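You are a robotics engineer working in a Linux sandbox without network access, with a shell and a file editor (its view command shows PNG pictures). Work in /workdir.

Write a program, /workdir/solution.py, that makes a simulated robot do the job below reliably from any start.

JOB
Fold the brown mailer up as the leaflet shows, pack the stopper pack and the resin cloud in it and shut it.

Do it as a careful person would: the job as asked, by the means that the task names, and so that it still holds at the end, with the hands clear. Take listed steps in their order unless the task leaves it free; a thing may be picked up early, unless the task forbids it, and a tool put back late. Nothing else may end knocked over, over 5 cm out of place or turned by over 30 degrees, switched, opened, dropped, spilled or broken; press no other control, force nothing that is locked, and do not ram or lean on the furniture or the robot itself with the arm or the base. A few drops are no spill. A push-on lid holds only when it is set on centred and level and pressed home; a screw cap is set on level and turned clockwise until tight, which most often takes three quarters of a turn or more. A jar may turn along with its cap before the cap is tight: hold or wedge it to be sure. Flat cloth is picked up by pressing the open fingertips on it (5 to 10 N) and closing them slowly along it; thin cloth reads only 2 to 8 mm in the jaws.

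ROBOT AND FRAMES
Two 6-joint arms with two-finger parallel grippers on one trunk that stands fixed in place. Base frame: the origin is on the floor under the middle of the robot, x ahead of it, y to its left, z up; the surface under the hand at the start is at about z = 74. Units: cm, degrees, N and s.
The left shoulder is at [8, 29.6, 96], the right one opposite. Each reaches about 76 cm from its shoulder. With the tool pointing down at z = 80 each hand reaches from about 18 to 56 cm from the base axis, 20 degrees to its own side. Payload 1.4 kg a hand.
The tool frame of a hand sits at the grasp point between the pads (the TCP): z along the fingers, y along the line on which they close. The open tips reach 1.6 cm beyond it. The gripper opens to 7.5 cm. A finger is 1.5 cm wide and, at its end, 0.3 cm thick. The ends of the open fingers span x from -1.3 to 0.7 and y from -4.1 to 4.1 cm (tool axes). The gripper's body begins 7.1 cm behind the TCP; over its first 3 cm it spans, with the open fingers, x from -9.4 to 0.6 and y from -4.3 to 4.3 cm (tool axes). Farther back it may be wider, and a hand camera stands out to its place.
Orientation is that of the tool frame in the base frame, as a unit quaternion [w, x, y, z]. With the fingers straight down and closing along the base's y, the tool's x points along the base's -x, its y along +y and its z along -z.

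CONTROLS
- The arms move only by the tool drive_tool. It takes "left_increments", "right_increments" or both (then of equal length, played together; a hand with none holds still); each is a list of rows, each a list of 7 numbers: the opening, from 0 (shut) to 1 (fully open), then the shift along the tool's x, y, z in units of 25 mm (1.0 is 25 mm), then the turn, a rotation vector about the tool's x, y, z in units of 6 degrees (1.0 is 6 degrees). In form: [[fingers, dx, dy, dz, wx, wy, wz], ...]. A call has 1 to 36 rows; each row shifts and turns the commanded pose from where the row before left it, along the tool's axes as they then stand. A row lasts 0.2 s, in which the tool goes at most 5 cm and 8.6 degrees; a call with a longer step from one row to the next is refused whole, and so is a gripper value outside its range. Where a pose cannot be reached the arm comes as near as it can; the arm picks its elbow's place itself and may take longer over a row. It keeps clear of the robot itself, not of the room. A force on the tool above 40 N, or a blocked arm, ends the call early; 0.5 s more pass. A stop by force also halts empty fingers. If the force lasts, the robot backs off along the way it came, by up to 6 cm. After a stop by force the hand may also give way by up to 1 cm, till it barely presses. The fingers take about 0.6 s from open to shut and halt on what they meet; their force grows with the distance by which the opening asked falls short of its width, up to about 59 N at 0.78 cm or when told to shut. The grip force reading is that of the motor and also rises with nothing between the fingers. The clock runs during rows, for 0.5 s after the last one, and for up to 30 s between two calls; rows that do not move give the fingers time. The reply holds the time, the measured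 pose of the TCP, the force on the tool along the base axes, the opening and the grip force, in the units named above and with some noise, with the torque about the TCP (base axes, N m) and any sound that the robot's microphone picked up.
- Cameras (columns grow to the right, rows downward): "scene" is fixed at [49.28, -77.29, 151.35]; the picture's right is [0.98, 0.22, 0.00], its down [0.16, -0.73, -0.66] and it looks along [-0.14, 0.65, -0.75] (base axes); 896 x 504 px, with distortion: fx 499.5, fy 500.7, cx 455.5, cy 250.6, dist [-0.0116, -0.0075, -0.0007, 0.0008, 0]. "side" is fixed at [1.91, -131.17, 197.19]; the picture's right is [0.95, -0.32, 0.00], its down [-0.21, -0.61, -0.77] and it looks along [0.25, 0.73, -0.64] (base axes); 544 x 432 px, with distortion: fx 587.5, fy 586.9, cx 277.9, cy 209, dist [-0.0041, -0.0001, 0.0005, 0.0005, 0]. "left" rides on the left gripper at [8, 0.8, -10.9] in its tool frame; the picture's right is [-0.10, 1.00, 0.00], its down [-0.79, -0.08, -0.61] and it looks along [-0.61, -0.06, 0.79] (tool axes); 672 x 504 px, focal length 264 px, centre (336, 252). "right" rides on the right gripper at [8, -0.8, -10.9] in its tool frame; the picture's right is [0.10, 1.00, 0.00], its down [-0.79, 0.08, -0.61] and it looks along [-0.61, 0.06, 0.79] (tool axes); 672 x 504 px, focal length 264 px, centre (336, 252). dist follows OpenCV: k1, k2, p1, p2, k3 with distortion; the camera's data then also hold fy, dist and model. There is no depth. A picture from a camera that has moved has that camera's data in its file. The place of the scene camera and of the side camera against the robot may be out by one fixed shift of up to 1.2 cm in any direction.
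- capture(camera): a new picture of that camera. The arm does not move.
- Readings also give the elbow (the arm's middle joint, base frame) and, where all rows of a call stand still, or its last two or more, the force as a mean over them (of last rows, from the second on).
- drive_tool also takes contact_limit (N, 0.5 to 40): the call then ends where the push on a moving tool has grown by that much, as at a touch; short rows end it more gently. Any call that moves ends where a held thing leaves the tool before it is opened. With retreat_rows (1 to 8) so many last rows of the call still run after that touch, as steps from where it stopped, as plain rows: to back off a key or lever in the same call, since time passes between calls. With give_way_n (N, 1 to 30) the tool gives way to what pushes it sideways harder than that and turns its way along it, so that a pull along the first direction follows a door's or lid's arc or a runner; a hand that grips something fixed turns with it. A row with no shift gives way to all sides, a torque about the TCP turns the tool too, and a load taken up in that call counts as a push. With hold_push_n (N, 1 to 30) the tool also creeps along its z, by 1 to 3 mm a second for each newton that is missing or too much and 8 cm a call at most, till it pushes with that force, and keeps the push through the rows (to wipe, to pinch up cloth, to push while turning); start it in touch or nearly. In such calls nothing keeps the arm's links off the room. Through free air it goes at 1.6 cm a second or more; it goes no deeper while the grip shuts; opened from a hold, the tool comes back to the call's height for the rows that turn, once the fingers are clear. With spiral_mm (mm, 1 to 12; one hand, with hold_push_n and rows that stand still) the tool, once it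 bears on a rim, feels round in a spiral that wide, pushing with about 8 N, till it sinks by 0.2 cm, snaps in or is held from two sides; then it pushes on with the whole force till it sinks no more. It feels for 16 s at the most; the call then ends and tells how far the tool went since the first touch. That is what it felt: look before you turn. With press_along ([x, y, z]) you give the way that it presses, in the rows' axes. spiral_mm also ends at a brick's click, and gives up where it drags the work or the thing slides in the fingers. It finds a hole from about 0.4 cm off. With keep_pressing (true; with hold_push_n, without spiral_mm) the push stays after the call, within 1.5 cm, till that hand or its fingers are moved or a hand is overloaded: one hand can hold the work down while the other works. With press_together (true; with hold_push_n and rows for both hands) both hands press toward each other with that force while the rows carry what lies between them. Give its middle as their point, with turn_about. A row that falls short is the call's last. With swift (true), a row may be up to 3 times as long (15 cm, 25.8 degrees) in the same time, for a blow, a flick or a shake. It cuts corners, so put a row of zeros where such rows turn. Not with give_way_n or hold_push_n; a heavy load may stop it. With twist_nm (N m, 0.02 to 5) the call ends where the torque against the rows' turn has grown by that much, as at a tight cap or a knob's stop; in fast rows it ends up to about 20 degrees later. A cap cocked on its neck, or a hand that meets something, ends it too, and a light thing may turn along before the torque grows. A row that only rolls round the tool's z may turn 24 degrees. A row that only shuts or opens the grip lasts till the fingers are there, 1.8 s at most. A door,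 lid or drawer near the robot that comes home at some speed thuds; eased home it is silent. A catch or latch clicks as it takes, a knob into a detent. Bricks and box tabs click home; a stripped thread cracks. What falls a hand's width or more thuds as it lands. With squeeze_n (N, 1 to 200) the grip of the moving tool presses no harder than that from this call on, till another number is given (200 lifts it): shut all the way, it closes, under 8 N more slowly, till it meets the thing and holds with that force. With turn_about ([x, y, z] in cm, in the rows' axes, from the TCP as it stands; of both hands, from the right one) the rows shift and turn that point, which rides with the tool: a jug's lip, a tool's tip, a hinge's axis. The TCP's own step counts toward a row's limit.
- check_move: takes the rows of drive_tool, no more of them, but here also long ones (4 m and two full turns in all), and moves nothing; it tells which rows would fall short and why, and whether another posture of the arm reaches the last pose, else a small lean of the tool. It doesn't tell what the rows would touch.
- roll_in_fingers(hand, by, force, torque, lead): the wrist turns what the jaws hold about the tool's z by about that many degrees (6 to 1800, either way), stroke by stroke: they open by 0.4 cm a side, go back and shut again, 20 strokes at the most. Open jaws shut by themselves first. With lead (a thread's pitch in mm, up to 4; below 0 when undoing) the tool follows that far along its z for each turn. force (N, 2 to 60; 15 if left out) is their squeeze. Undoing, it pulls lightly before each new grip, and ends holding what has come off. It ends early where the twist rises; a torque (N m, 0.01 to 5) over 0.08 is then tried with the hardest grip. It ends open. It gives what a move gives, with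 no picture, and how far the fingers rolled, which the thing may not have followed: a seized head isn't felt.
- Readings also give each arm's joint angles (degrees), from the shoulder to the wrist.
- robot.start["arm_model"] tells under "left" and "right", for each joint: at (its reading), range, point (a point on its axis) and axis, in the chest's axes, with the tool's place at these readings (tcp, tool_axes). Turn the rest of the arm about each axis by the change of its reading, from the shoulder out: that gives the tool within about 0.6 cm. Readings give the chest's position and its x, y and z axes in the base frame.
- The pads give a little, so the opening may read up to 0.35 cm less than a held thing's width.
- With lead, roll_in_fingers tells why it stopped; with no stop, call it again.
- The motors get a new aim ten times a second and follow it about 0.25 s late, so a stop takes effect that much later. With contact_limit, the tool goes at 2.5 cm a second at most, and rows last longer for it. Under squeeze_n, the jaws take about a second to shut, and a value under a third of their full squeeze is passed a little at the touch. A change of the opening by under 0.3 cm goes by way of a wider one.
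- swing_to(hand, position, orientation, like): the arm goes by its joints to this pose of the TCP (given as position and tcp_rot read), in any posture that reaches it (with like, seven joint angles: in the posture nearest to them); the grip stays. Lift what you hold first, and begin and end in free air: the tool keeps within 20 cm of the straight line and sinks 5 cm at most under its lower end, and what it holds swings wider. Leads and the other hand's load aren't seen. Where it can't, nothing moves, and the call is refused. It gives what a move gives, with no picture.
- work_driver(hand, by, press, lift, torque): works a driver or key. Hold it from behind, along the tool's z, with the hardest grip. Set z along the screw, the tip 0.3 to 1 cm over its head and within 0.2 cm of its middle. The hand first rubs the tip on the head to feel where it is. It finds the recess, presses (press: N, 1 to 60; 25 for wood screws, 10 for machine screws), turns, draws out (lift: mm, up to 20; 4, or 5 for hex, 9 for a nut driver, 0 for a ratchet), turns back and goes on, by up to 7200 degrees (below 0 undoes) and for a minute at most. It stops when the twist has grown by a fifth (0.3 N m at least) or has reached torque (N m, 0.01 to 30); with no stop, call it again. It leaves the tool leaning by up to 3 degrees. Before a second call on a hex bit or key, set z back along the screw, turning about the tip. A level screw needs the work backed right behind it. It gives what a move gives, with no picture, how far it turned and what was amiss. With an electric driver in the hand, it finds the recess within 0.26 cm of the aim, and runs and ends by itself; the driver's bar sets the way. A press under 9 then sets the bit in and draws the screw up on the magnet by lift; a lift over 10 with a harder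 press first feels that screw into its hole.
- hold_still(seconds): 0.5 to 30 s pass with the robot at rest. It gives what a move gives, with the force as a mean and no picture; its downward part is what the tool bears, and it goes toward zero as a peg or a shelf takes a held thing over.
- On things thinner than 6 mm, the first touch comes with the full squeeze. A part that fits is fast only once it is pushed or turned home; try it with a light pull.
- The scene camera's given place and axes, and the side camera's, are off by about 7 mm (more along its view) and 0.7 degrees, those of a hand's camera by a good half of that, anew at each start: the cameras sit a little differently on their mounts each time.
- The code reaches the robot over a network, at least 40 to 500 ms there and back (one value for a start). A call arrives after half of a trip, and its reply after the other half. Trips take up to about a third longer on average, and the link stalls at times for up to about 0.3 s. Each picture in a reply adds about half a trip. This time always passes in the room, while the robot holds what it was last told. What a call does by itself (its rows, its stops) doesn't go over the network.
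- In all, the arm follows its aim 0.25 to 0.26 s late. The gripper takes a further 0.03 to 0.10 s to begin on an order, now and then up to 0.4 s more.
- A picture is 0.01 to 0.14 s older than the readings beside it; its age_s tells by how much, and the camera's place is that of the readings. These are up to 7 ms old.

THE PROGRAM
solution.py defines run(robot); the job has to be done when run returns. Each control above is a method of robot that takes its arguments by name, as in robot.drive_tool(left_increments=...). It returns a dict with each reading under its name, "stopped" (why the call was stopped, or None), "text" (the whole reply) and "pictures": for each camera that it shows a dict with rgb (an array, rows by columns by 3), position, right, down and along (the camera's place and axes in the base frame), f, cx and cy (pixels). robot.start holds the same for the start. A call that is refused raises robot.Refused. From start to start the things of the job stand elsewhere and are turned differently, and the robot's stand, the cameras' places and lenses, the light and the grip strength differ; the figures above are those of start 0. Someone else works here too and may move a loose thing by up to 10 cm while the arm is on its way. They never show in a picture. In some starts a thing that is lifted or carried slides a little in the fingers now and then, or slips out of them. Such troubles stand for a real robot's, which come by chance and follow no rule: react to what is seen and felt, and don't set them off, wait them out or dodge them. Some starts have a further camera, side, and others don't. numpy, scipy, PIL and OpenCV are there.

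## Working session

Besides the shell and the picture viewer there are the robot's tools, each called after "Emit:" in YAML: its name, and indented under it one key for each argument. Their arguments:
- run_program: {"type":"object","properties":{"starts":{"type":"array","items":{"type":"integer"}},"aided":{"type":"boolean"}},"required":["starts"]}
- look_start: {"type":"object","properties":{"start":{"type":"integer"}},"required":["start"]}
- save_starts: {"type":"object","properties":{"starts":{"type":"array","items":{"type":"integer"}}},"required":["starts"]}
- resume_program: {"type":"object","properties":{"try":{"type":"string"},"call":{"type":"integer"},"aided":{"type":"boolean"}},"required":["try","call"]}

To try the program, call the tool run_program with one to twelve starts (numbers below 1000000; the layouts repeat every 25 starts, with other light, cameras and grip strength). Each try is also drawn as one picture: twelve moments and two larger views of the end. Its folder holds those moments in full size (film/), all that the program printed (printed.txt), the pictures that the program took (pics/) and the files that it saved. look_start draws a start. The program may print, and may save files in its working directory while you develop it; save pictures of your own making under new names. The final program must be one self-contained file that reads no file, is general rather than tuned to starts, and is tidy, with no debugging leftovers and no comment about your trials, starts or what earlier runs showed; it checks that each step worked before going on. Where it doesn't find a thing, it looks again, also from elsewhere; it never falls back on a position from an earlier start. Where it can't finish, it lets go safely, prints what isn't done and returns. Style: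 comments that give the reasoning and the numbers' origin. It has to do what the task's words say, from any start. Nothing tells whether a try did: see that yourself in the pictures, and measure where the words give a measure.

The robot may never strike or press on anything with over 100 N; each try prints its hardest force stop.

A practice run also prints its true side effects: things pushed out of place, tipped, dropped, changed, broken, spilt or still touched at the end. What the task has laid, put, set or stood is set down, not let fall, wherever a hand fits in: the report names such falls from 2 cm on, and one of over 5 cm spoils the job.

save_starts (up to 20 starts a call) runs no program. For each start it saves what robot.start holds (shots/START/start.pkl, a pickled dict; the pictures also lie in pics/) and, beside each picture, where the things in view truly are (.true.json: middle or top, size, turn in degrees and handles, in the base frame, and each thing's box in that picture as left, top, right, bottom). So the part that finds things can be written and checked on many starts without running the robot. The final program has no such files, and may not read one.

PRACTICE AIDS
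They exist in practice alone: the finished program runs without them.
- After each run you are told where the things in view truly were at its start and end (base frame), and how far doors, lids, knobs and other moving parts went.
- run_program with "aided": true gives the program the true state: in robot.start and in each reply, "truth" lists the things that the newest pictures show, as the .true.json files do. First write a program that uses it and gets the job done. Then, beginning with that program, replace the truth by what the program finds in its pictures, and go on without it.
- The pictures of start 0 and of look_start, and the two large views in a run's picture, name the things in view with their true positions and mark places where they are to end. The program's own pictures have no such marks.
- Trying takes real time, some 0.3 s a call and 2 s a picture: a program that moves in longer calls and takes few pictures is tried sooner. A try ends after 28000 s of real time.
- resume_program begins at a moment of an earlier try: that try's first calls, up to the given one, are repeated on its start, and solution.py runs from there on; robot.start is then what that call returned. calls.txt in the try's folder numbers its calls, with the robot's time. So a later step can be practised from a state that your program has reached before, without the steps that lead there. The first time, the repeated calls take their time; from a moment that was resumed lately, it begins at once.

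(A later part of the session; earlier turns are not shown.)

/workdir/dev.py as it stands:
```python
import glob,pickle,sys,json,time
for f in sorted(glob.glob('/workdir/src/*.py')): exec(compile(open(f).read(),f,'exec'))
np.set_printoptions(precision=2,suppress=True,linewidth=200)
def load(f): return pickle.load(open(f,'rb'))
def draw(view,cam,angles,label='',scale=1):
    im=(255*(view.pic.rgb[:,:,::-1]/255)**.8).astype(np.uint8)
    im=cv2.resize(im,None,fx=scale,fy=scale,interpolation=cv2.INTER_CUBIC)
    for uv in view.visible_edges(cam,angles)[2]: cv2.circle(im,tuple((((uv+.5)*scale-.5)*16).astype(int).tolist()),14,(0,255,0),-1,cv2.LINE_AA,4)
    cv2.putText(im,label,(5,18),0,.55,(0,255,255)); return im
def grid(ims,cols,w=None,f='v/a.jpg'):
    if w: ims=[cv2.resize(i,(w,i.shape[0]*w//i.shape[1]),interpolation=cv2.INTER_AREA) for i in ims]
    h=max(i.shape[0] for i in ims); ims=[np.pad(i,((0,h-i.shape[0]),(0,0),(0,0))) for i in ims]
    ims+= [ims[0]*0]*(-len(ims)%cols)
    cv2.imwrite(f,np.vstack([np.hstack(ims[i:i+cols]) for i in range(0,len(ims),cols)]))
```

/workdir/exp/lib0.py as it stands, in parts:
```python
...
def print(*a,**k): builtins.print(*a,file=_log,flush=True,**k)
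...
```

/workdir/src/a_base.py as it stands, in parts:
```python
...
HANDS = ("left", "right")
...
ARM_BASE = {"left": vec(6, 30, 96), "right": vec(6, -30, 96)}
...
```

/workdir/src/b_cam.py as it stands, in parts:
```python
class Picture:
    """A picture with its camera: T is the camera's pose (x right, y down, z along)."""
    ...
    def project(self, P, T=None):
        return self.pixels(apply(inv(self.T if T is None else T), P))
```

```bash
cd /workdir && cat src/d_fit.py src/e_state.py src/f_rig.py exp/dbg.py
```

```text
# Where a hand's camera sits on the tool, from the task's figures (mean of the given camera data).
CAMERA_MOUNT = {"left": pose((8.0, 0.78, -10.93), from_rotvec((-28.41, -31.38, 91.76))),
                "right": pose((8.0, -0.78, -10.93), from_rotvec((-30.57, -27.71, 81.14)))}
TIP_MARK = vec(0.42, 0.2, 1.56)  # the corner of a fingertip that ends its outline in the picture


def log_colours(rgb, blur=0.8):
    return np.log(cv2.GaussianBlur(rgb.astype(np.float32), (0, 0), blur) + 8.0)


def sample(image, uv):
    uv = np.asarray(uv, np.float32)
    flat = uv.reshape(-1, 1, 2) if uv.ndim == 2 else uv
    out = cv2.remap(image, flat, None, cv2.INTER_LINEAR, borderMode=cv2.BORDER_REPLICATE)
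    return out[:, 0] if uv.ndim == 2 else out


def fingertip_pixel(pic, guess):
    """End of the dark finger that enters the window round the guess from below, or None."""
    zoom, half = 4, 30
    x0, y0 = np.round(guess).astype(int) - half
    grey = pic.rgb[y0:y0 + 2 * half, x0:x0 + 2 * half, 0].astype(np.float32)
    grey = cv2.resize(cv2.GaussianBlur(grey, (0, 0), 0.5), None, fx=zoom, fy=zoom, interpolation=cv2.INTER_CUBIC)
    light, dark = np.percentile(grey, 60), np.percentile(grey, 2)
    found = None
    for _ in range(2):
        mask = cv2.morphologyEx((grey < 0.55 * light + 0.45 * dark).astype(np.uint8), cv2.MORPH_OPEN,
                                cv2.getStructuringElement(cv2.MORPH_ELLIPSE, (13, 13)))
        labels = cv2.connectedComponents(mask)[1]
        bottom = labels[-1][labels[-1] > 0]
        if not len(bottom):
            return None
        ys, xs = np.nonzero(labels == np.bincount(bottom).argmax())
        top = ys.min()
        end = ys < top + 3 * zoom
        width = np.count_nonzero(ys == top + 8 * zoom) / zoom
        if top < 6 * zoom or not 7 < width < 16:
            return None
        x = int(xs[end].mean())
        around = grey[top - 5 * zoom:top - 2 * zoom, max(x - 6 * zoom, 0):x + 6 * zoom]
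        light, dark = np.median(around), np.median(grey[ys, xs][ys < top + 12 * zoom])
        if light < 1.4 * dark or around.min() < 0.75 * light:
            return None
        found = vec(x0 + (xs[end].mean() + 0.5) / zoom - 0.5, y0 + top / zoom - 0.5)
    return found


def mount_shift(pic, hand, gap):
    """How far the camera sits off its nominal place, from where it sees both open fingertips."""
    marks = np.array([TIP_MARK * (1, s, 1) + (0, s * gap / 2, 0) for s in (-1, 1)])
    seen = [fingertip_pixel(pic, uv) for uv in pic.project(marks, CAMERA_MOUNT[hand])]
    if any(uv is None for uv in seen):
        return None

    def error(shift):
        return (pic.project(marks, pose(shift) @ CAMERA_MOUNT[hand]) - seen).ravel()

    fit = least_squares(error, np.zeros(3))
    return fit.x if np.abs(fit.fun).max() < 2.0 and np.linalg.norm(fit.x) < 1.8 else None


def inside(outline, pts):
    """Which points lie in a polygon."""
    a, b = outline[:, None], np.roll(outline, -1, 0)[:, None]
    x, y = pts[:, 0], pts[:, 1]
    spans = (a[..., 1] > y) != (b[..., 1] > y)
    cross = a[..., 0] + (y - a[..., 1]) * (b[..., 0] - a[..., 0]) / (b[..., 1] - a[..., 1] + 1e-12)
    return (spans & (x < cross)).sum(0) % 2 == 1


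def hidden_by_panels(pts, owners, eye, poses):
    """Which points (box frame) lie behind another panel as seen from the eye."""
    hidden = np.zeros(len(pts), bool)
    for k, name in enumerate(PANELS):
        back = inv(poses[name])
        p, e = apply(back, pts), apply(back, eye)
        hp, he = p[:, 2] - BOARD / 2, e[2] - BOARD / 2
        test = (hp * he < 0) & (np.abs(hp) > 0.2) & (owners != k)
        if test.any():
            hit = p[test] + (e - p[test]) * (hp[test] / (hp[test] - he))[:, None]
            hidden[test] |= inside(PANELS[name][3], hit)
    return hidden


class View:
    """A picture made ready for fitting the mailer's edges; pieces are convex things that hide it."""

    def __init__(self, pic, pieces=()):
        self.pic = pic
        logs = log_colours(pic.rgb)
        # Brightness, and brownness weighted up since shadows leave it alone.
        self.features = np.dstack([logs.mean(2), 1.5 * (2 * logs[..., 0] - logs[..., 1] - logs[..., 2])])
        self.brown = 0.7
        self.blocked = np.zeros((pic.h, pic.w), np.uint8)
        for piece, margin in pieces:
            P = apply(inv(pic.T), piece)
            if P[:, 2].max() > 1.0:
                hull = cv2.convexHull(pic.pixels(P).astype(np.int32))
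                cv2.fillConvexPoly(self.blocked, hull, 1)
                width = 2 * margin * pic.f[0] / max(P[:, 2].mean(), 5.0)
                cv2.polylines(self.blocked, [hull], True, 1, int(width) + 4)

    def shows(self, uv):
        ok = (uv > 4).all(1) & (uv < (self.pic.w - 5, self.pic.h - 5)).all(1)
        at = uv[ok].astype(int)
        ok[ok] = self.blocked[at[:, 1], at[:, 0]] == 0
        return ok

    def visible_edges(self, camera, angles, skip=()):
        """Edge points of the faces turned to the camera (its pose in the box frame)."""
        poses, eye = panel_poses(angles), camera[:3, 3]
        parts = []
        for k, name in enumerate(PANELS):
            if name in skip:
                continue
            pts, normals, cut = EDGES[name]
            to_eye = apply(inv(poses[name]), eye) - pts
            facing = to_eye[:, 2] / np.linalg.norm(to_eye, axis=1)
            use = cut & (np.abs(facing) > 0.15)
            local = (pts + np.sign(facing)[:, None] * UP * BOARD / 2)[use]
            parts.append((np.full(len(local), k), local, apply(poses[name], local),
                          apply(poses[name], local + 0.1 * normals[use]),
                          apply(poses[name], local + 0.1 * np.cross(UP, normals[use]))))
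        owner, local, P, beyond, along = (np.concatenate(a) for a in zip(*parts))
        uv = self.pic.project(P, camera)
        tangent = self.pic.project(along, camera) - uv
        normal = tangent[:, ::-1] * (1, -1) / (np.linalg.norm(tangent, axis=1, keepdims=True) + 1e-9)
        normal *= np.sign(np.sum(normal * (self.pic.project(beyond, camera) - uv), 1))[:, None]
        ok = self.shows(uv) & (apply(inv(camera), P)[:, 2] > 2.0) & ~hidden_by_panels(P, owner, eye, poses)
        return owner[ok], local[ok], uv[ok], normal[ok]

    def edge_scores(self, uv, normal, reach):
        """Along each normal: how much each place looks like the end of an even cardboard face."""
        steps = np.arange(-reach - 7, reach + 8)
        at = uv[:, None] + steps[:, None] * normal[:, None]
        f = sample(self.features, at)
        n = len(steps)

        def shifted(k):
            return f[:, 7 + k:n - 7 + k]

        step = np.linalg.norm(shifted(1) - shifted(-1) + 0.5 * (shifted(2) - shifted(-2)), axis=2)
        rough = np.linalg.norm(shifted(-6) - shifted(-3), axis=2)
        darker = np.maximum(shifted(-4)[..., 0] - shifted(-1)[..., 0], 0) * (shifted(1)[..., 0] > shifted(-1)[..., 0])
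        brown = np.clip((shifted(-3)[..., 1] + shifted(-4)[..., 1]) / 2 / self.brown * 4 - 2.2, 0.02, 1)
        free = sample(self.blocked, at)[:, 7:n - 7] == 0
        return step / (step + 0.25) * np.exp(-(rough / 0.3) ** 2 - (darker / 0.1) ** 2) * brown * free


def nudged(T, x):
    """A pose shifted by x[:3] and turned about its own origin by x[3:6], along the outer axes."""
    return pose(T[:3, 3] + x[:3], from_rotvec(x[3:6]) @ T[:3, :3])


def pose_change(A, B):
    return np.concatenate([B[:3, 3] - A[:3, 3], rotvec(B[:3, :3] @ A[:3, :3].T)])


def fit_edges(view, camera, angles, prior, reaches, start=None, skip=()):
    """Fit a change x (camera pose in the box frame, then crease angles) to the edges in a view.

    Returns x, its covariance, and for each panel how many edge points matched and were expected."""
    def place(x):
        return nudged(camera, x), {name: angles[name] + d for name, d in zip(CREASES, x[6:])}

    x = np.zeros(len(prior)) if start is None else start.copy()
    info = firm = np.linalg.inv(prior)
    matched, expected = np.zeros(len(PANELS)), np.zeros(len(PANELS))
    for reach in reaches:
        owner, local, uv, normal = view.visible_edges(*place(x), skip)
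        if not len(owner):
            break
        scores = view.edge_scores(uv, normal, reach)
        # The three best peaks on each normal stay candidates, placed to a fraction of a pixel.
        before, mid, after = scores[:, :-2], scores[:, 1:-1], scores[:, 2:]
        peaks = np.where((mid >= before) & (mid > after) & (mid > 0.15), mid, 0)
        fine = np.clip((after - before) / (2 * (2 * mid - before - after) + 1e-9), -0.5, 0.5)
        best = np.argsort(-peaks, 1)[:, :3]
        peaks = np.take_along_axis(peaks, best, 1)
        spots = np.take_along_axis(np.arange(1 - reach, reach) + fine, best, 1)

        def offsets(x):
            moved, folded = place(x)
            poses = np.array(list(panel_poses(folded).values()))
            P = np.einsum("nij,nj->ni", poses[owner, :3, :3], local) + poses[owner, :3, 3]
            return np.sum((view.pic.project(P, moved) - uv) * normal, 1)

        J = np.array([offsets(x + 0.01 * e) / 0.01 for e in np.eye(len(x))]).T
        dx = np.zeros(len(x))
        for scale in np.maximum(reach * vec(0.8, 0.6, 0.45, 0.3, 0.22, 0.15), 1.0):
            w = peaks ** 2 * np.exp(-0.5 * ((spots - (J @ dx)[:, None]) / scale) ** 2)
            total = w.sum(1)
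            target = (w * spots).sum(1) / (total + 1e-12)
            # Neighbouring points share their errors, so each counts a sixth.
            weight = total / (total + 0.03) / scale ** 2 / 6
            info = J.T @ (J * weight[:, None]) + firm
            dx = np.linalg.solve(info, J.T @ (weight * target) - firm @ x)
        x = x + dx
        hit = ((np.abs(spots - (J @ dx)[:, None]) < 1.8) & (peaks > 0.2)).any(1)
        matched, expected = np.bincount(owner, hit, len(PANELS)), np.bincount(owner, None, len(PANELS))
    return x, np.linalg.inv(info), dict(zip(PANELS, matched)), dict(zip(PANELS, expected))


TABLE_Z = 74.0
# Spread of an arm's errors: joint zeros (degrees), then the hand's and the base's seat (cm, degrees).
ARM_SPREAD = vec(*[1.3] * 6, 0.15, 0.15, 0.15, 0.5, 0.5, 0.5, 0.25, 0.25, 0.4, 0.4, 0.4, 0.3)
ARM_PLAY = vec(0.12, 0.12, 0.1, 0.3, 0.3, 0.3)  # what is left from pose to pose (backlash)
FIXED_CAMERA_SPREAD = vec(1.2, 1.2, 1.2, 0.8, 0.8, 0.8)


class Estimate:
    """One Kalman filter over the arms' and cameras' errors and the mailer's pose and creases."""

    def __init__(self):
        spreads = {"left": ARM_SPREAD, "right": ARM_SPREAD, "scene": FIXED_CAMERA_SPREAD,
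                   "side": FIXED_CAMERA_SPREAD, "play": ARM_PLAY, "box": vec(2, 2, 0.01, 0.02, 0.02, 4)}
        spreads.update({name: vec(0.1) for name in CREASES})
        self.at, n = {}, 0
        for name, spread in spreads.items():
            self.at[name] = slice(n, n + len(spread))
            n += len(spread)
        self.x = np.zeros(n)
        self.P = np.diag(np.concatenate(list(spreads.values())) ** 2)
        self.mount = dict(CAMERA_MOUNT)

    def assume(self, name, value, spread):
        """Forget what was known of one part and start it afresh."""
        s = self.at[name]
        self.x[s] = value
        self.P[s, :] = self.P[:, s] = 0
        self.P[s, s] = np.diag(np.atleast_1d(spread) ** 2.0)

    def assume_box(self, T, cm, deg):
        self.assume("box", (T[0, 3], T[1, 3], 0, 0, 0, atan2d(T[1, 0], T[0, 0])), (cm, cm, 0.01, 0.02, 0.02, deg))

    def box(self, x=None):
        b = (self.x if x is None else x)[self.at["box"]]
        return pose(b[:3] + TABLE_Z * UP, rz(b[5]) @ from_rotvec((b[3], b[4], 0)))

    def angles(self):
        return {name: self.x[self.at[name]][0] for name in CREASES}

    def spread(self, name):
        return np.sqrt(np.diag(self.P)[self.at[name]])

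    @staticmethod
    def error_model(hand, T):
        """How each of an arm's errors moves the tool at a read pose."""
        _, points, axes = arm_chain(hand, joints_for(hand, T)[0])
        p, R, O = T[:3, 3], T[:3, :3], np.zeros((3, 3))
        joints = np.hstack([np.radians(np.cross(axes, p - points)), axes]).T
        lever = np.radians(np.cross(np.eye(3), p - ARM_BASE[hand])).T
        return np.hstack([joints, np.block([[R, O], [O, R]]), np.block([[np.eye(3), lever], [O, np.eye(3)]])])

    def true_pose(self, hand, read):
        return nudged(read, self.error_model(hand, read) @ self.x[self.at[hand]])

    def read_pose(self, hand, true):
        """The reading at which the tool truly stands at a pose."""
        read = true
        for _ in range(2):
            read = nudged(true, -self.error_model(hand, read) @ self.x[self.at[hand]])
        return read

    def see(self, name, view, read, least=0.55, tries=None, skip=()):
        """Learn from a view; read is the tool's reading or the fixed camera's given pose.

        tries lists other first guesses ({crease or "box": value}); the best fit is taken.
        Returns per panel the edge points matched and expected, or None if too few match."""
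        self.assume("play", 0, ARM_PLAY)
        model = self.error_model(name, read) if name in HANDS else None

        def camera(x):
            if model is None:
                return inv(self.box(x)) @ nudged(read, x[self.at[name]])
            return inv(self.box(x)) @ nudged(read, model @ x[self.at[name]] + x[self.at["play"]]) @ self.mount[name]

        n = len(self.x)
        now = camera(self.x)
        G = np.zeros((6 + len(CREASES), n))
        G[6:, n - len(CREASES):] = np.eye(len(CREASES))
        for part in (name, "play", "box"):
            for i in range(n)[self.at[part]]:
                G[:6, i] = pose_change(now, camera(self.x + 1e-3 * np.eye(n)[i])) / 1e-3
        S = G @ self.P @ G.T + 1e-8 * np.eye(len(G))
        # Search as far along the edges' normals as the present doubt about the pose calls for.
        doubt = np.sqrt(np.diag(S))
        far = view.pic.f[0] * (doubt[:3].max() / np.linalg.norm(now[:3, 3]) + np.radians(doubt[3:6].max()))
        far = max(far, view.pic.f[0] * np.radians(doubt[6:].max()) * 8 / np.linalg.norm(now[:3, 3]))
        reaches = [r for r in (40, 25, 14) if r < 2.5 * far and (model is not None or r < 20)] + [8, 5, 4, 4]
        best = None
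        for guess in tries or [{}]:
            x = self.x.copy()
            for part, value in guess.items():
                x[self.at[part]] = value
            start = np.concatenate([pose_change(now, camera(x)), (x - self.x)[-len(CREASES):]])
            fit = fit_edges(view, now, self.angles(), S, reaches, start, skip)
            matched, expected = sum(fit[2].values()), sum(fit[3].values())
            merit = matched - 0.5 * expected - 0.5 * fit[0] @ np.linalg.solve(S, fit[0])
            if best is None or merit > best[0]:
                best = (merit, matched, expected, fit)
        _, matched, expected, (y, after, *counts) = best
        trace_fit(self, name, view, now, y, matched, expected)  # DEBUG
        if matched < max(25, least * expected):
            return None
        K = self.P @ G.T @ np.linalg.inv(S)
        step = K @ y
        # A second pass makes up for the curvature of large corrections.
        step = step + K[:, :6] @ (y[:6] - pose_change(now, camera(self.x + step)))
        self.x = self.x + step
        self.P = self.P - K @ (S - after) @ K.T
        self.P = (self.P + self.P.T) / 2
        return counts


class Failed(Exception):
    """A step could not be done."""


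FULL_GAP = 7.5
TIP = vec(0, 0, 1.6)


def facing(z, x):
    """Tool orientation with the fingers along z and the camera's side toward x."""
    z = unit(z)
    x = unit(np.asarray(x, float) - z * np.dot(x, z))
    return np.array([x, np.cross(z, x), z]).T


def lean(azimuth, tilt):
    """The direction that is tilted from straight down toward an azimuth."""
    return vec(sind(tilt) * cosd(azimuth), sind(tilt) * sind(azimuth), -cosd(tilt))


def tip_at(p, R, point=TIP):
    """Tool pose that puts a point of the tool (by default the middle of the tips) at p."""
    return pose(np.asarray(p, float) - R @ np.asarray(point, float), R)


class Rig:
    """The robot with its errors taken out: poses given to it and got from it are true ones."""

    def __init__(self, robot):
        self.robot = robot
        self.reply = robot.start
        self.est = Estimate()
        self.command = {h: tool_pose(self.reply, h) for h in HANDS}
        self.gap = {h: min(self.reply[h + "_finger_gap"], FULL_GAP) for h in HANDS}
        self.shifts = {h: [] for h in HANDS}

    def where(self, hand):
        return self.est.true_pose(hand, tool_pose(self.reply, hand))

    def aim(self, hand):
        return self.est.true_pose(hand, self.command[hand])

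    def force(self, hand):
        return np.array(self.reply[hand + "_force"], float)

    def move(self, paths, step=2.5, turn=7.0, settle=0, **options):
        """Lead hands through waypoints, each a pose or (pose, gap), step cm a row at most.

        The n-th waypoints of both hands are reached together. Returns False if the robot stopped."""
        paths = {h: p if isinstance(p, list) else [p] for h, p in paths.items()}
        rows = {h: [(self.command[h], self.gap[h])] for h in paths}
        for i in range(max(map(len, paths.values()))):
            legs, n = {}, 1
            for h, path in paths.items():
                A, a = B, b = rows[h][-1]
                if i < len(path):
                    B, b = path[i] if isinstance(path[i], tuple) else (path[i], a)
                    B = A if B is None else self.est.read_pose(h, B)
                legs[h] = (A, a, B, b)
                d = pose_change(A, B)
                n = max(n, np.linalg.norm(d[:3]) / step, np.linalg.norm(d[3:]) / turn, abs(b - a) / (2 * step))
            n = int(np.ceil(n - 1e-6))
            for h, (A, a, B, b) in legs.items():
                rows[h] += [(between(A, B, k / n), a + (b - a) * k / n) for k in range(1, n + 1)]
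        rows = {h: r[1:] + r[-1:] * settle for h, r in rows.items()}
        trace_plan(self, rows)  # DEBUG
        for first in range(0, len(next(iter(rows.values()))), 36):
            calls = {}
            for h in rows:
                calls[h + "_increments"] = []
                for T, gap in rows[h][first:first + 36]:
                    D = inv(self.command[h]) @ T
                    self.command[h], self.gap[h] = T, gap
                    row = (np.clip(gap / FULL_GAP, 0, 1), *D[:3, 3] / 2.5, *rotvec(D[:3, :3]) / 6)
                    calls[h + "_increments"].append([float(v) for v in row])
            self.reply = self.robot.drive_tool(**calls, **options)
            trace_move(self, rows)  # DEBUG
            if self.reply["stopped"] or "out of reach" in self.reply["text"]:
                # The robot then takes up its command from where the hand has got to.
                for h in rows:
                    if h + " hand" in self.reply["text"]:
                        self.command[h] = tool_pose(self.reply, h)
                return False
        return True

    def picture(self, camera):
        """A new picture with the camera's best known pose, and the pose that the robot gave."""
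        pic = Picture(self.robot.capture(camera=camera)["pictures"][camera])
        if camera not in HANDS:
            read, pic.T = pic.T, nudged(pic.T, self.est.x[self.est.at[camera]])
            return pic, read
        gap = self.reply[camera + "_finger_gap"]
        if gap > 7 and len(self.shifts[camera]) < 7:
            shift = mount_shift(pic, camera, gap)
            if shift is not None:
                self.shifts[camera].append(shift)
                self.est.mount[camera] = pose(np.median(self.shifts[camera], 0)) @ CAMERA_MOUNT[camera]
        pic.T = self.where(camera) @ self.est.mount[camera]
        return pic, tool_pose(self.reply, camera)

    def view(self, camera, pic):
        """The picture with the places blanked out where the arms are."""
        pieces = []
        ball = np.vstack([np.eye(3), -np.eye(3), block((-1, 1), (-1, 1), (-1, 1)) / 3 ** 0.5]) * 1.1
        for h in HANDS:
            T = self.where(h)
            margin = 0.1 if h == camera else 0.4
            pieces += [(apply(T, P), margin) for P in gripper_pieces(self.reply[h + "_finger_gap"])]
            if h != camera:
                pieces += [(np.vstack([a + r * ball, b + r * ball]), 0.3) for a, b, r in arm_capsules(h, T)]
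        return View(pic, pieces)

    def look(self, camera, **options):
        pic, read = self.picture(camera)
        return self.est.see(camera, self.view(camera, pic), read, **options)
# ---- development only
import builtins, pickle, time, copy, os
np.set_printoptions(precision=2,suppress=True,linewidth=200)
class G: n=0; T={}; seen=set(); log=None; verbose=True; rig=None; pt={}
def log(*a):
    if G.log is None: G.log=open('log.txt','w')
    builtins.print(*a,file=G.log,flush=True)
NAMES={'front wall':'front','back wall':'back','lid':'lid','tuck flap':'tuck'}
for _s,_S in (('left','L'),('right','R')):
    for _a,_b in (('front ear','front_ear'),('back ear','back_ear'),('lid wing','wing'),('outer wall','outer'),('wall top','top'),('inner wall','inner')): NAMES[_s+' '+_a]=_b+_S
def _upd(r):
    G.seen=set()
    for t in r.get('truth',[]):
        n=t['name'].replace('brown mailer ',''); n=NAMES.get(n,n); G.T[n]=t; G.seen.add(n)
class Spy:
    def __init__(s,robot): s._r=robot; s.start=robot.start; s.Refused=robot.Refused; _upd(robot.start)
    def __getattr__(s,name):
        def f(**k):
            r=getattr(s._r,name)(**k); G.n+=1; _upd(r)
            if name=='capture': cv2.imwrite(f"p{G.n:03d}_{k['camera']}.jpg",r['pictures'][k['camera']]['rgb'][:,:,::-1])
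            return r
        return f
def true_box():
    m=G.T['brown mailer']; return pose([*m['centre'][:2],74],rz(m['yaw']))
def tell(label=''):
    if 'brown mailer' not in G.T: return log('   ',label)
    m=G.T['brown mailer']
    log('    TRUE',label,m['centre'],m['yaw'],m.get('tilt'),' '.join(f"{n}{'=' if n in G.seen else '?'}{t['now']:.0f}" for n,t in sorted(G.T.items()) if 'now' in t and abs(t['now'])>0.9))
def trace_fit(est,name,view,now,y,m,e):
    cam=nudged(now,y); ang={n:a+d for (n,a),d in zip(est.angles().items(),y[6:])}
    im=np.ascontiguousarray(view.pic.rgb[:,:,::-1])
    for uv in view.visible_edges(cam,ang)[2]: cv2.circle(im,tuple((uv*16).astype(int).tolist()),10,(0,255,0),-1,cv2.LINE_AA,4)
    cv2.imwrite(f'f{G.n:03d}_{name}.jpg',im)
    if G.verbose or m<.7*e: log(G.n,'fit',name,int(m),int(e),y[:6],' '.join(f'{n}={a:.0f}' for n,a in sorted(ang.items()) if abs(a)>.9))
def trace_plan(rig,rows):
    for h,r in rows.items():
        q,m=min((joints_for(h,T) for T,_ in r),key=lambda a:a[1])
        if m<0: log('!! unreachable',h,round(m,1),q.round())
def trace_move(rig,rows):
    B=rig.est.box()
    if G.verbose:
        for h in rows:
            pt=G.pt.get(h,TIP); a=apply(inv(B)@rig.where(h),pt)
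            log(G.n,h[0],a,'e',a-apply(inv(B)@rig.aim(h),pt),'F',np.round(rig.force(h)@B[:3,:3]).astype(int),'g',rig.reply[h+'_finger_gap'])
    for l in rig.reply['text'].split('\n'):
        if not l.startswith(('clock','left_','right_','chest','left joints','right joints','stops so','hardest press')): log(G.n,'  >>',l[:150])
def checkpoint(obj,name):
    """save state so that resume_program can go on from this call"""
    rig=getattr(obj,'rig',obj); r=rig.robot; rig.robot=None
    d=dict(rig.__dict__); d['est']=dict(rig.est.__dict__); d.pop('reply'); rig.robot=r
    o={k:v for k,v in obj.__dict__.items() if k not in('rig','est')} if obj is not rig else {}
    pickle.dump((d,o,G.n,G.T),open(f'ck_{name}.pkl','wb')); log('CHECKPOINT',name,'call',G.n,'clock',rig.reply['clock'])
def restore(obj,blob):
    rig=getattr(obj,'rig',obj); d,o,G.n,T=pickle.loads(blob); d.pop('robot'); rig.est.__dict__.update(d.pop('est')); rig.__dict__.update(d); obj.__dict__.update(o); G.T={**T,**G.T}
DOWN=np.diag([-1.,1,-1])
def quick_calib(rig,n=5):
    """aided: calibrate on the flat blank"""
    PARK={'left':pose([24,27,97],ry(-10)@DOWN),'right':pose([24,-30,97],ry(-10)@DOWN)}
    v=G.verbose; G.verbose=False
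    rig.est.assume_box(true_box(),1,2); rig.move(PARK,4,8); rig.look('scene'); rig.look('side')
    B=rig.est.box()
    for h in HANDS:
        s=-1 if h=='left' else 1
        for p,t,y,r in (((6,0,14),25,0,0),((10,-6,8),10,15,70),((4,6,8),35,-20,-60),((14,0,8),15,-10,-30),((0,0,7),40,10,30))[:n]:
            p=apply(B,(s*p[0],p[1],p[2])); d=p-ARM_BASE[h]
            rig.move({h:tip_at(p,rz(atan2d(d[1],d[0]))@ry(-t)@rx(s*y)@rz(s*r)@DOWN)},4,8); rig.look(h)
        rig.move({h:PARK[h]},4,8)
    G.verbose=v; log('box',rig.est.x[rig.est.at['box']],[len(s) for s in rig.shifts.values()]); tell()
```

View /workdir/start0/pics/000_scene.png

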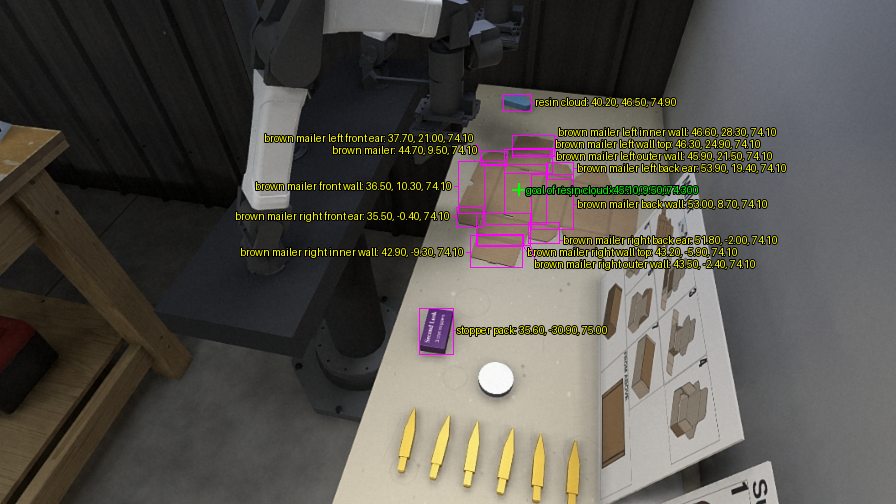

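```bash
cd /workdir && cat exp/e1.py; ls runs; cat runs/012_start4/log.txt | cut -c1-200 | tail -60; ls v
```

```text
def run(robot):
    rig=Rig(Spy(robot)); restore(rig,BLOB); B=rig.est.box()
    Rr=facing(lean(160,40),-lean(160,90))
    Rl=facing(lean(90,15),(-1,0,0)); pt=G.pt['left']=(0,-1*np.sign(Rl[1,1]),1.6)
    L=lambda *p:B@tip_at(p,Rl,pt); R=lambda *p:B@tip_at(p,Rr,(.5,0,1.6)); G.pt['right']=(.5,0,1.6)
    U=-3
    rig.move({'right':[(R(-2,4,6),0),R(-2,4,1.5)],'left':[(L(U,-12.2,6),2),L(U,-12.2,1.5)]})
    rig.move({'right':R(-2,4,-.6),'left':L(U,-12.2,-.4)},.4)
    z=apply(inv(B)@rig.where('left'),pt)[2]+.1
    rig.move({'left':[L(U,-12.2,z),L(U,-9.3,z)]},.3)
    def arc(a,r,pre=0): return {'left':L(U,-5.15-(r-pre)*cosd(a),z+r*sind(a))}
    for a in (5,10,20,30,40,50,60):
        rig.move(arc(a,6.1,1.8),.15); tell()
    rig.picture('left')
    rig.move(arc(60,7.5)); tell()
    rig.move(arc(30,8));rig.move(arc(3,7.5));rig.move(arc(4,5.2)); tell()
    for a in (45,70,10,90,20):
        rig.move(arc(a,5),1); tell()
    rig.picture('left')
    rig.move(arc(20,8),settle=25); tell()
003_start0
004_start0
005_start0
006_start0
007_start0
008_start0
009_start0
010_start0
011_start4
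012_start4
013_start4
box [ 40.63  -0.66   0.    -0.     0.   -72.9 ] [5, 5]
    TRUE  [40.7, -0.4, 74.1] -73.0 0 
CHECKPOINT cal call 25 clock 41.5
26 r [ 5.1  -2.53  1.69] e [ 0.1  -0.03  0.19] F [0 0 2] g 0.0
26 l [-22.75  -2.28   1.53] e [-0.15  0.22  0.03] F [ 0 -1  1] g 7.49
27 r [ 5.03 -2.53  0.02] e [ 0.03 -0.03  0.41] F [ 1 -2 14] g 0.0
27 l [-22.76  -2.37  -0.17] e [-0.16  0.13  0.23] F [-2 -1 13] g 7.49
28 l [-22.7   -2.38  -0.07] e [-0.1   0.12  0.05] F [2 2 1] g 7.49
29 l [-22.23  -2.27  -0.08] e [-0.23  0.23  0.04] F [-2 -3  2] g 7.49
    TRUE  [40.7, -0.4, 74.1] -73.0 0 
30 l [-21.67  -2.39  -0.08] e [-0.67  0.11  0.04] F [-4 -2  1] g 7.49
    TRUE  [40.7, -0.4, 74.1] -73.0 0 
31 l [-21.58  -2.43  -0.09] e [-1.58  0.07  0.03] F [-7  1  6] g 7.49
    TRUE  [40.7, -0.4, 74.1] -73.0 0 
32 l [-21.57  -2.44  -0.11] e [-2.07  0.06  0.01] F [-9  0  9] g 7.49
    TRUE  [40.7, -0.4, 74.1] -73.0 0 
34 l [-21.55  -2.42  -0.06] e [-2.05  0.08 -0.14] F [-9  0  0] g 7.49
    TRUE  [40.7, -0.4, 74.1] -73.0 0 
35 l [-21.52  -2.41   0.08] e [-2.02  0.09 -0.2 ] F [-7  1 -3] g 7.49
    TRUE  [40.7, -0.4, 74.1] -73.0 0 
36 l [-21.48  -2.47   0.16] e [-1.98  0.03 -0.32] F [-6  3 -3] g 7.49
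    TRUE  [40.7, -0.4, 74.1] -72.0 0 
37 l [-21.49  -2.49   0.53] e [-1.99  0.01 -0.35] F [-6  2 -2] g 7.49
    TRUE  [40.7, -0.4, 74.1] -72.0 0 outerL=2
38 l [-21.43  -2.47   1.41] e [-1.93  0.03 -0.48] F [-4 -1 -3] g 7.49
    TRUE  [40.8, -0.5, 74.1] -72.0 0 innerL=3 outerL=3 topL=4
40 l [-20.98  -2.47   3.34] e [-1.8   0.03 -0.31] F [-4  1 -2] g 7.49
    TRUE  [40.8, -0.5, 74.1] -72.0 0 innerL=9 outerL=6 topL=9
41 l [-18.65  -2.24   5.11] e [-0.28  0.26 -0.27] F [-1  1 -2] g 7.49
    TRUE  [40.8, -0.4, 74.1] -72.0 0 
43 l [-21.87  -2.35   7.52] e [-0.04  0.15  0.14] F [ 3  3 -2] g 7.49
    TRUE  [40.8, -0.4, 74.1] -72.0 0 
a.jpg
cal.pkl
leaf.png
m0.jpg
m1.jpg
m2.jpg
```

View /workdir/v/leaf.png

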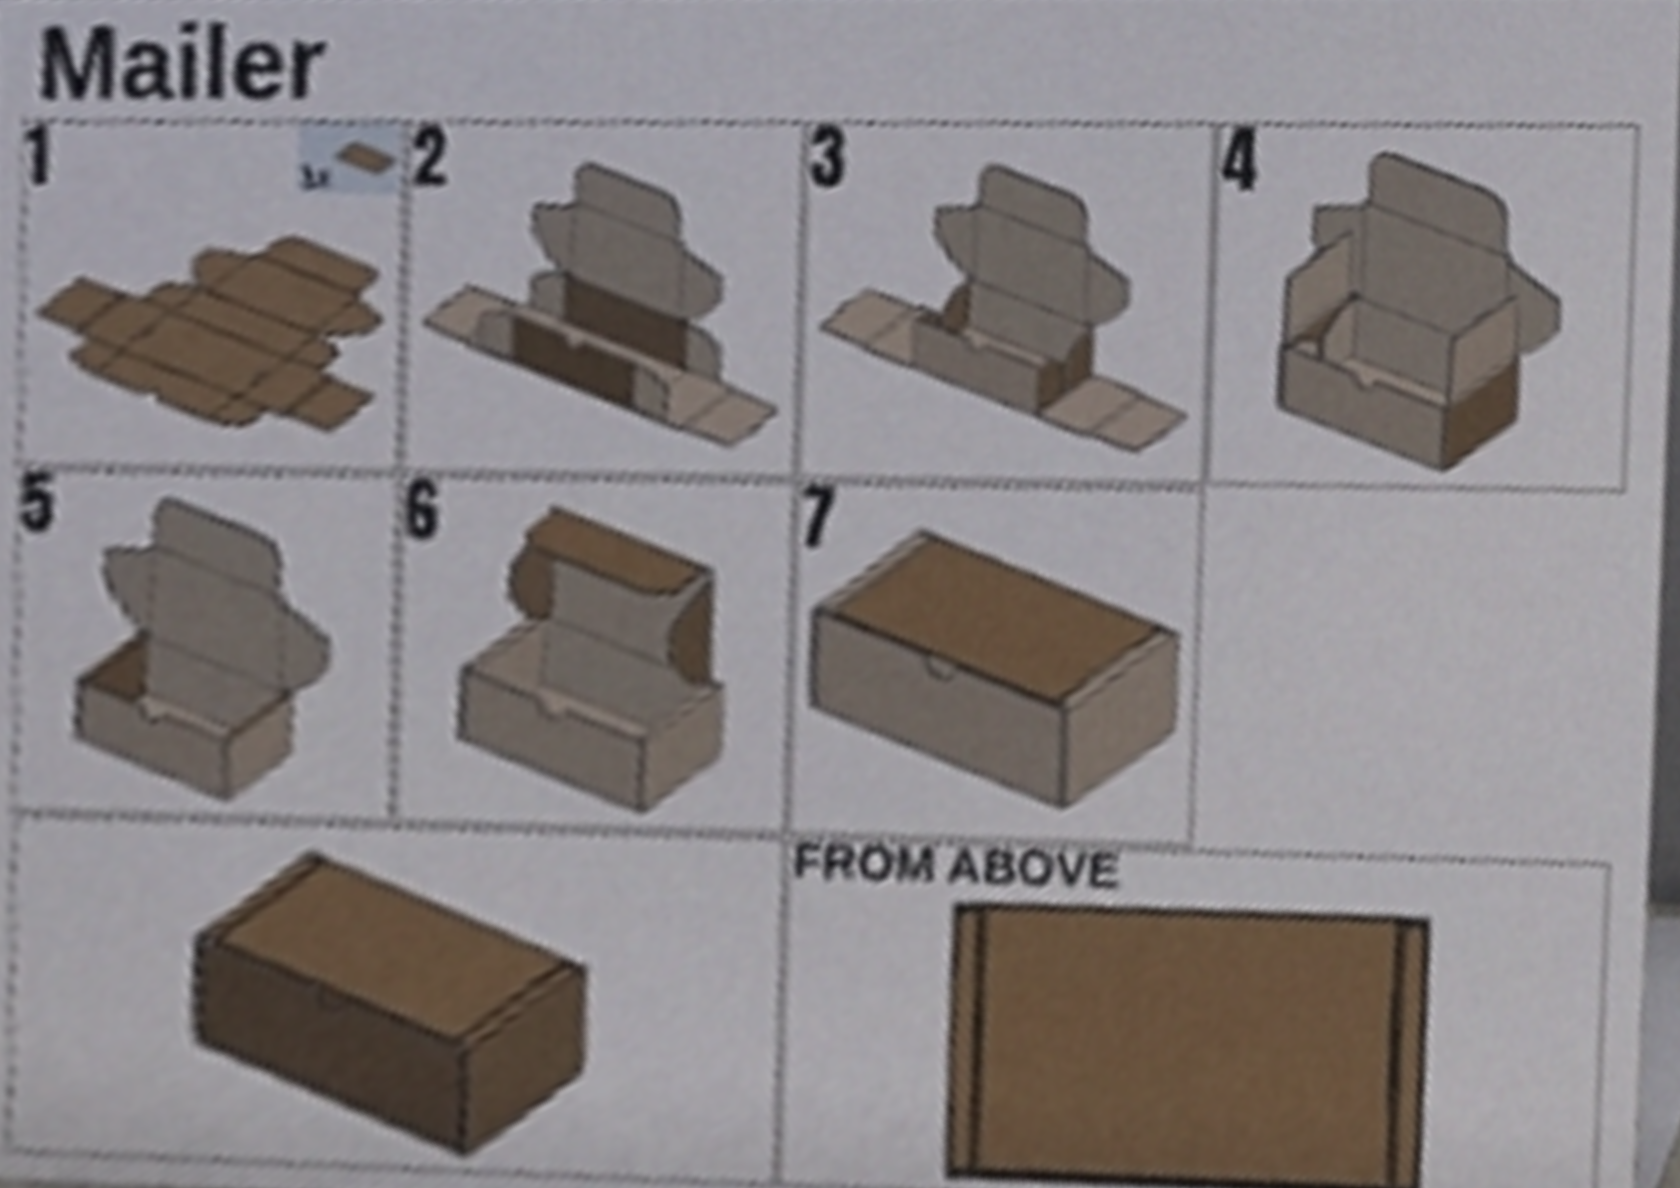

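```bash
cd /workdir && python3 -c "
import json,glob
f=glob.glob('shots/4/pics/*scene*.true.json')[0]
d=json.load(open(f))
for t in (d if isinstance(d,list) else d.get('things',d)): print(json.dumps(t)[:330])
" | head -24; cat runs/013_start4/printed.txt | tail; sed -n 1,3p runs/013_start4/calls.txt | cut -c1-300
```

```text
{"name": "brown mailer", "centre": [40.7, -0.4, 74.1], "size": [17.6, 10.3, 0.3], "yaw": -73.0, "tilt": 0, "foot_top_z": [74.0, 74.3], "box": [361, 221, 451, 294]}
{"name": "stopper pack", "centre": [37.9, -25.5, 75.0], "size": [8.0, 4.5, 2.0], "yaw": -40.0, "tilt": 0, "foot_top_z": [74.0, 76.0], "box": [397, 337, 452, 380]}
{"name": "brown mailer inside", "top": [41.1, -0.3, 74.3], "size": [13.2, 7.6], "yaw": -73.0}
{"name": "resin cloud", "centre": [49.7, 21.4, 74.9], "size": [8.2, 4.8, 1.8], "yaw": 58.0, "tilt": 0, "foot_top_z": [74.0, 75.8], "box": [410, 167, 434, 195]}
{"name": "brown mailer left front ear", "centre": [29.7, 7.4, 74.1], "handles": [[29.6, 9.1, 74.1]], "moves": "turns", "axis": [0.95, 0.3, 0.0], "pivot": [30.2, 5.2, 74.1], "now": -0.0, "shut_open": [90.0, 0.0], "box": [330, 230, 360, 253]}
{"name": "brown mailer left wall top", "centre": [36.1, 14.3, 74.1], "moves": "turns", "axis": [0.95, 0.3, 0.0], "pivot": [36.2, 14.0, 74.1], "now": -0.0, "shut_open": [90.0, 0.0], "box": [346, 204, 387, 223]}
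{"name": "brown mailer left inner wall", "centre": [35.1, 17.6, 74.1], "handles": [[34.4, 19.8, 74.1]], "moves": "turns", "axis": [0.95, 0.3, 0.0], "pivot": [36.0, 14.6, 74.1], "now": -0.0, "shut_open": [90.0, 0.0], "box": [335, 190, 385, 221]}
{"name": "brown mailer left outer wall", "centre": [37.1, 11.0, 74.1], "moves": "turns", "axis": [0.95, 0.3, 0.0], "pivot": [38.1, 8.0, 74.1], "now": -0.0, "shut_open": [90.0, 0.0], "box": [346, 205, 404, 241]}
{"name": "brown mailer left back ear", "centre": [45.3, 12.3, 74.1], "handles": [[44.4, 13.8, 74.1]], "moves": "turns", "axis": [0.95, 0.3, 0.0], "pivot": [46.2, 10.2, 74.1], "now": 0.0, "shut_open": [90.0, 0.0], "box": [395, 202, 429, 221]}
{"name": "brown mailer front wall", "centre": [32.8, -2.9, 74.1], "moves": "turns", "axis": [-0.3, 0.95, 0.0], "pivot": [35.8, -2.0, 74.1], "now": 0.0, "shut_open": [90.0, 0.0], "box": [333, 241, 405, 309]}
{"name": "brown mailer right front ear", "centre": [36.1, -13.1, 74.1], "handles": [[37.0, -14.6, 74.1]], "moves": "turns", "axis": [-0.95, -0.3, 0.0], "pivot": [35.3, -11.0, 74.1], "now": -0.0, "shut_open": [90.0, 0.0], "box": [376, 294, 416, 322]}
{"name": "brown mailer back wall", "centre": [48.7, 2.0, 74.1], "moves": "turns", "axis": [0.3, -0.95, 0.0], "pivot": [45.6, 1.1, 74.1], "now": -0.0, "shut_open": [90.0, 0.0], "box": [405, 210, 478, 271]}
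{"name": "brown mailer left lid wing", "centre": [53.4, 14.0, 74.1], "handles": [[53.7, 16.5, 74.1]], "moves": "turns", "axis": [0.95, 0.3, 0.0], "pivot": [54.0, 11.8, 74.1], "now": 0.0, "shut_open": [90.0, 0.0], "box": [430, 187, 467, 212]}
{"name": "brown mailer right outer wall", "centre": [44.3, -11.9, 74.1], "moves": "turns", "axis": [-0.95, -0.3, 0.0], "pivot": [43.4, -8.9, 74.1], "now": -0.0, "shut_open": [90.0, 0.0], "box": [405, 271, 472, 317]}
{"name": "brown mailer right wall top", "centre": [45.3, -15.2, 74.1], "moves": "turns", "axis": [-0.95, -0.3, 0.0], "pivot": [45.2, -14.9, 74.1], "now": -0.0, "shut_open": [90.0, 0.0], "box": [426, 292, 472, 318]}
{"name": "brown mailer lid", "centre": [56.4, 4.5, 74.1], "moves": "turns", "axis": [0.3, -0.95, 0.0], "pivot": [51.6, 3.0, 74.1], "now": -0.0, "shut_open": [90.0, 0.0], "box": [432, 195, 514, 255]}
1 1.9 s drive_tool
2 2.1 s capture
3 2.6 s capture
```

```bash
cd /workdir && cat > t.py <<'E'
from dev import *
ims=[]
for s in range(25):
    st=load(f'shots/{s}/start.pkl'); p=Picture(st['pictures']['scene'])
    k=2.2
    xs=np.arange(95,-5,-1/k); ys=np.arange(75,-55,-1/k)
    X,Y=np.meshgrid(xs,ys,indexing='ij')
    uv=p.project(np.dstack([X,Y,X*0+74])).astype(np.float32)
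    im=cv2.remap(p.rgb[:,:,::-1].copy(),uv,None,cv2.INTER_LINEAR)
    im=(255*(im/255)**.7).astype(np.uint8)
    for h in HANDS:
        b=ARM_BASE[h]; c=(int((75-b[1])*k),int((95-b[0])*k)); cv2.circle(im,c,3,(0,0,255),-1); cv2.circle(im,c,int(53*k),(0,0,255),1)
    cv2.putText(im,str(s),(5,18),0,.6,(0,255,255),2); ims.append(im)
grid(ims,5)
E
python3 t.py
```

```text
(no output)
```

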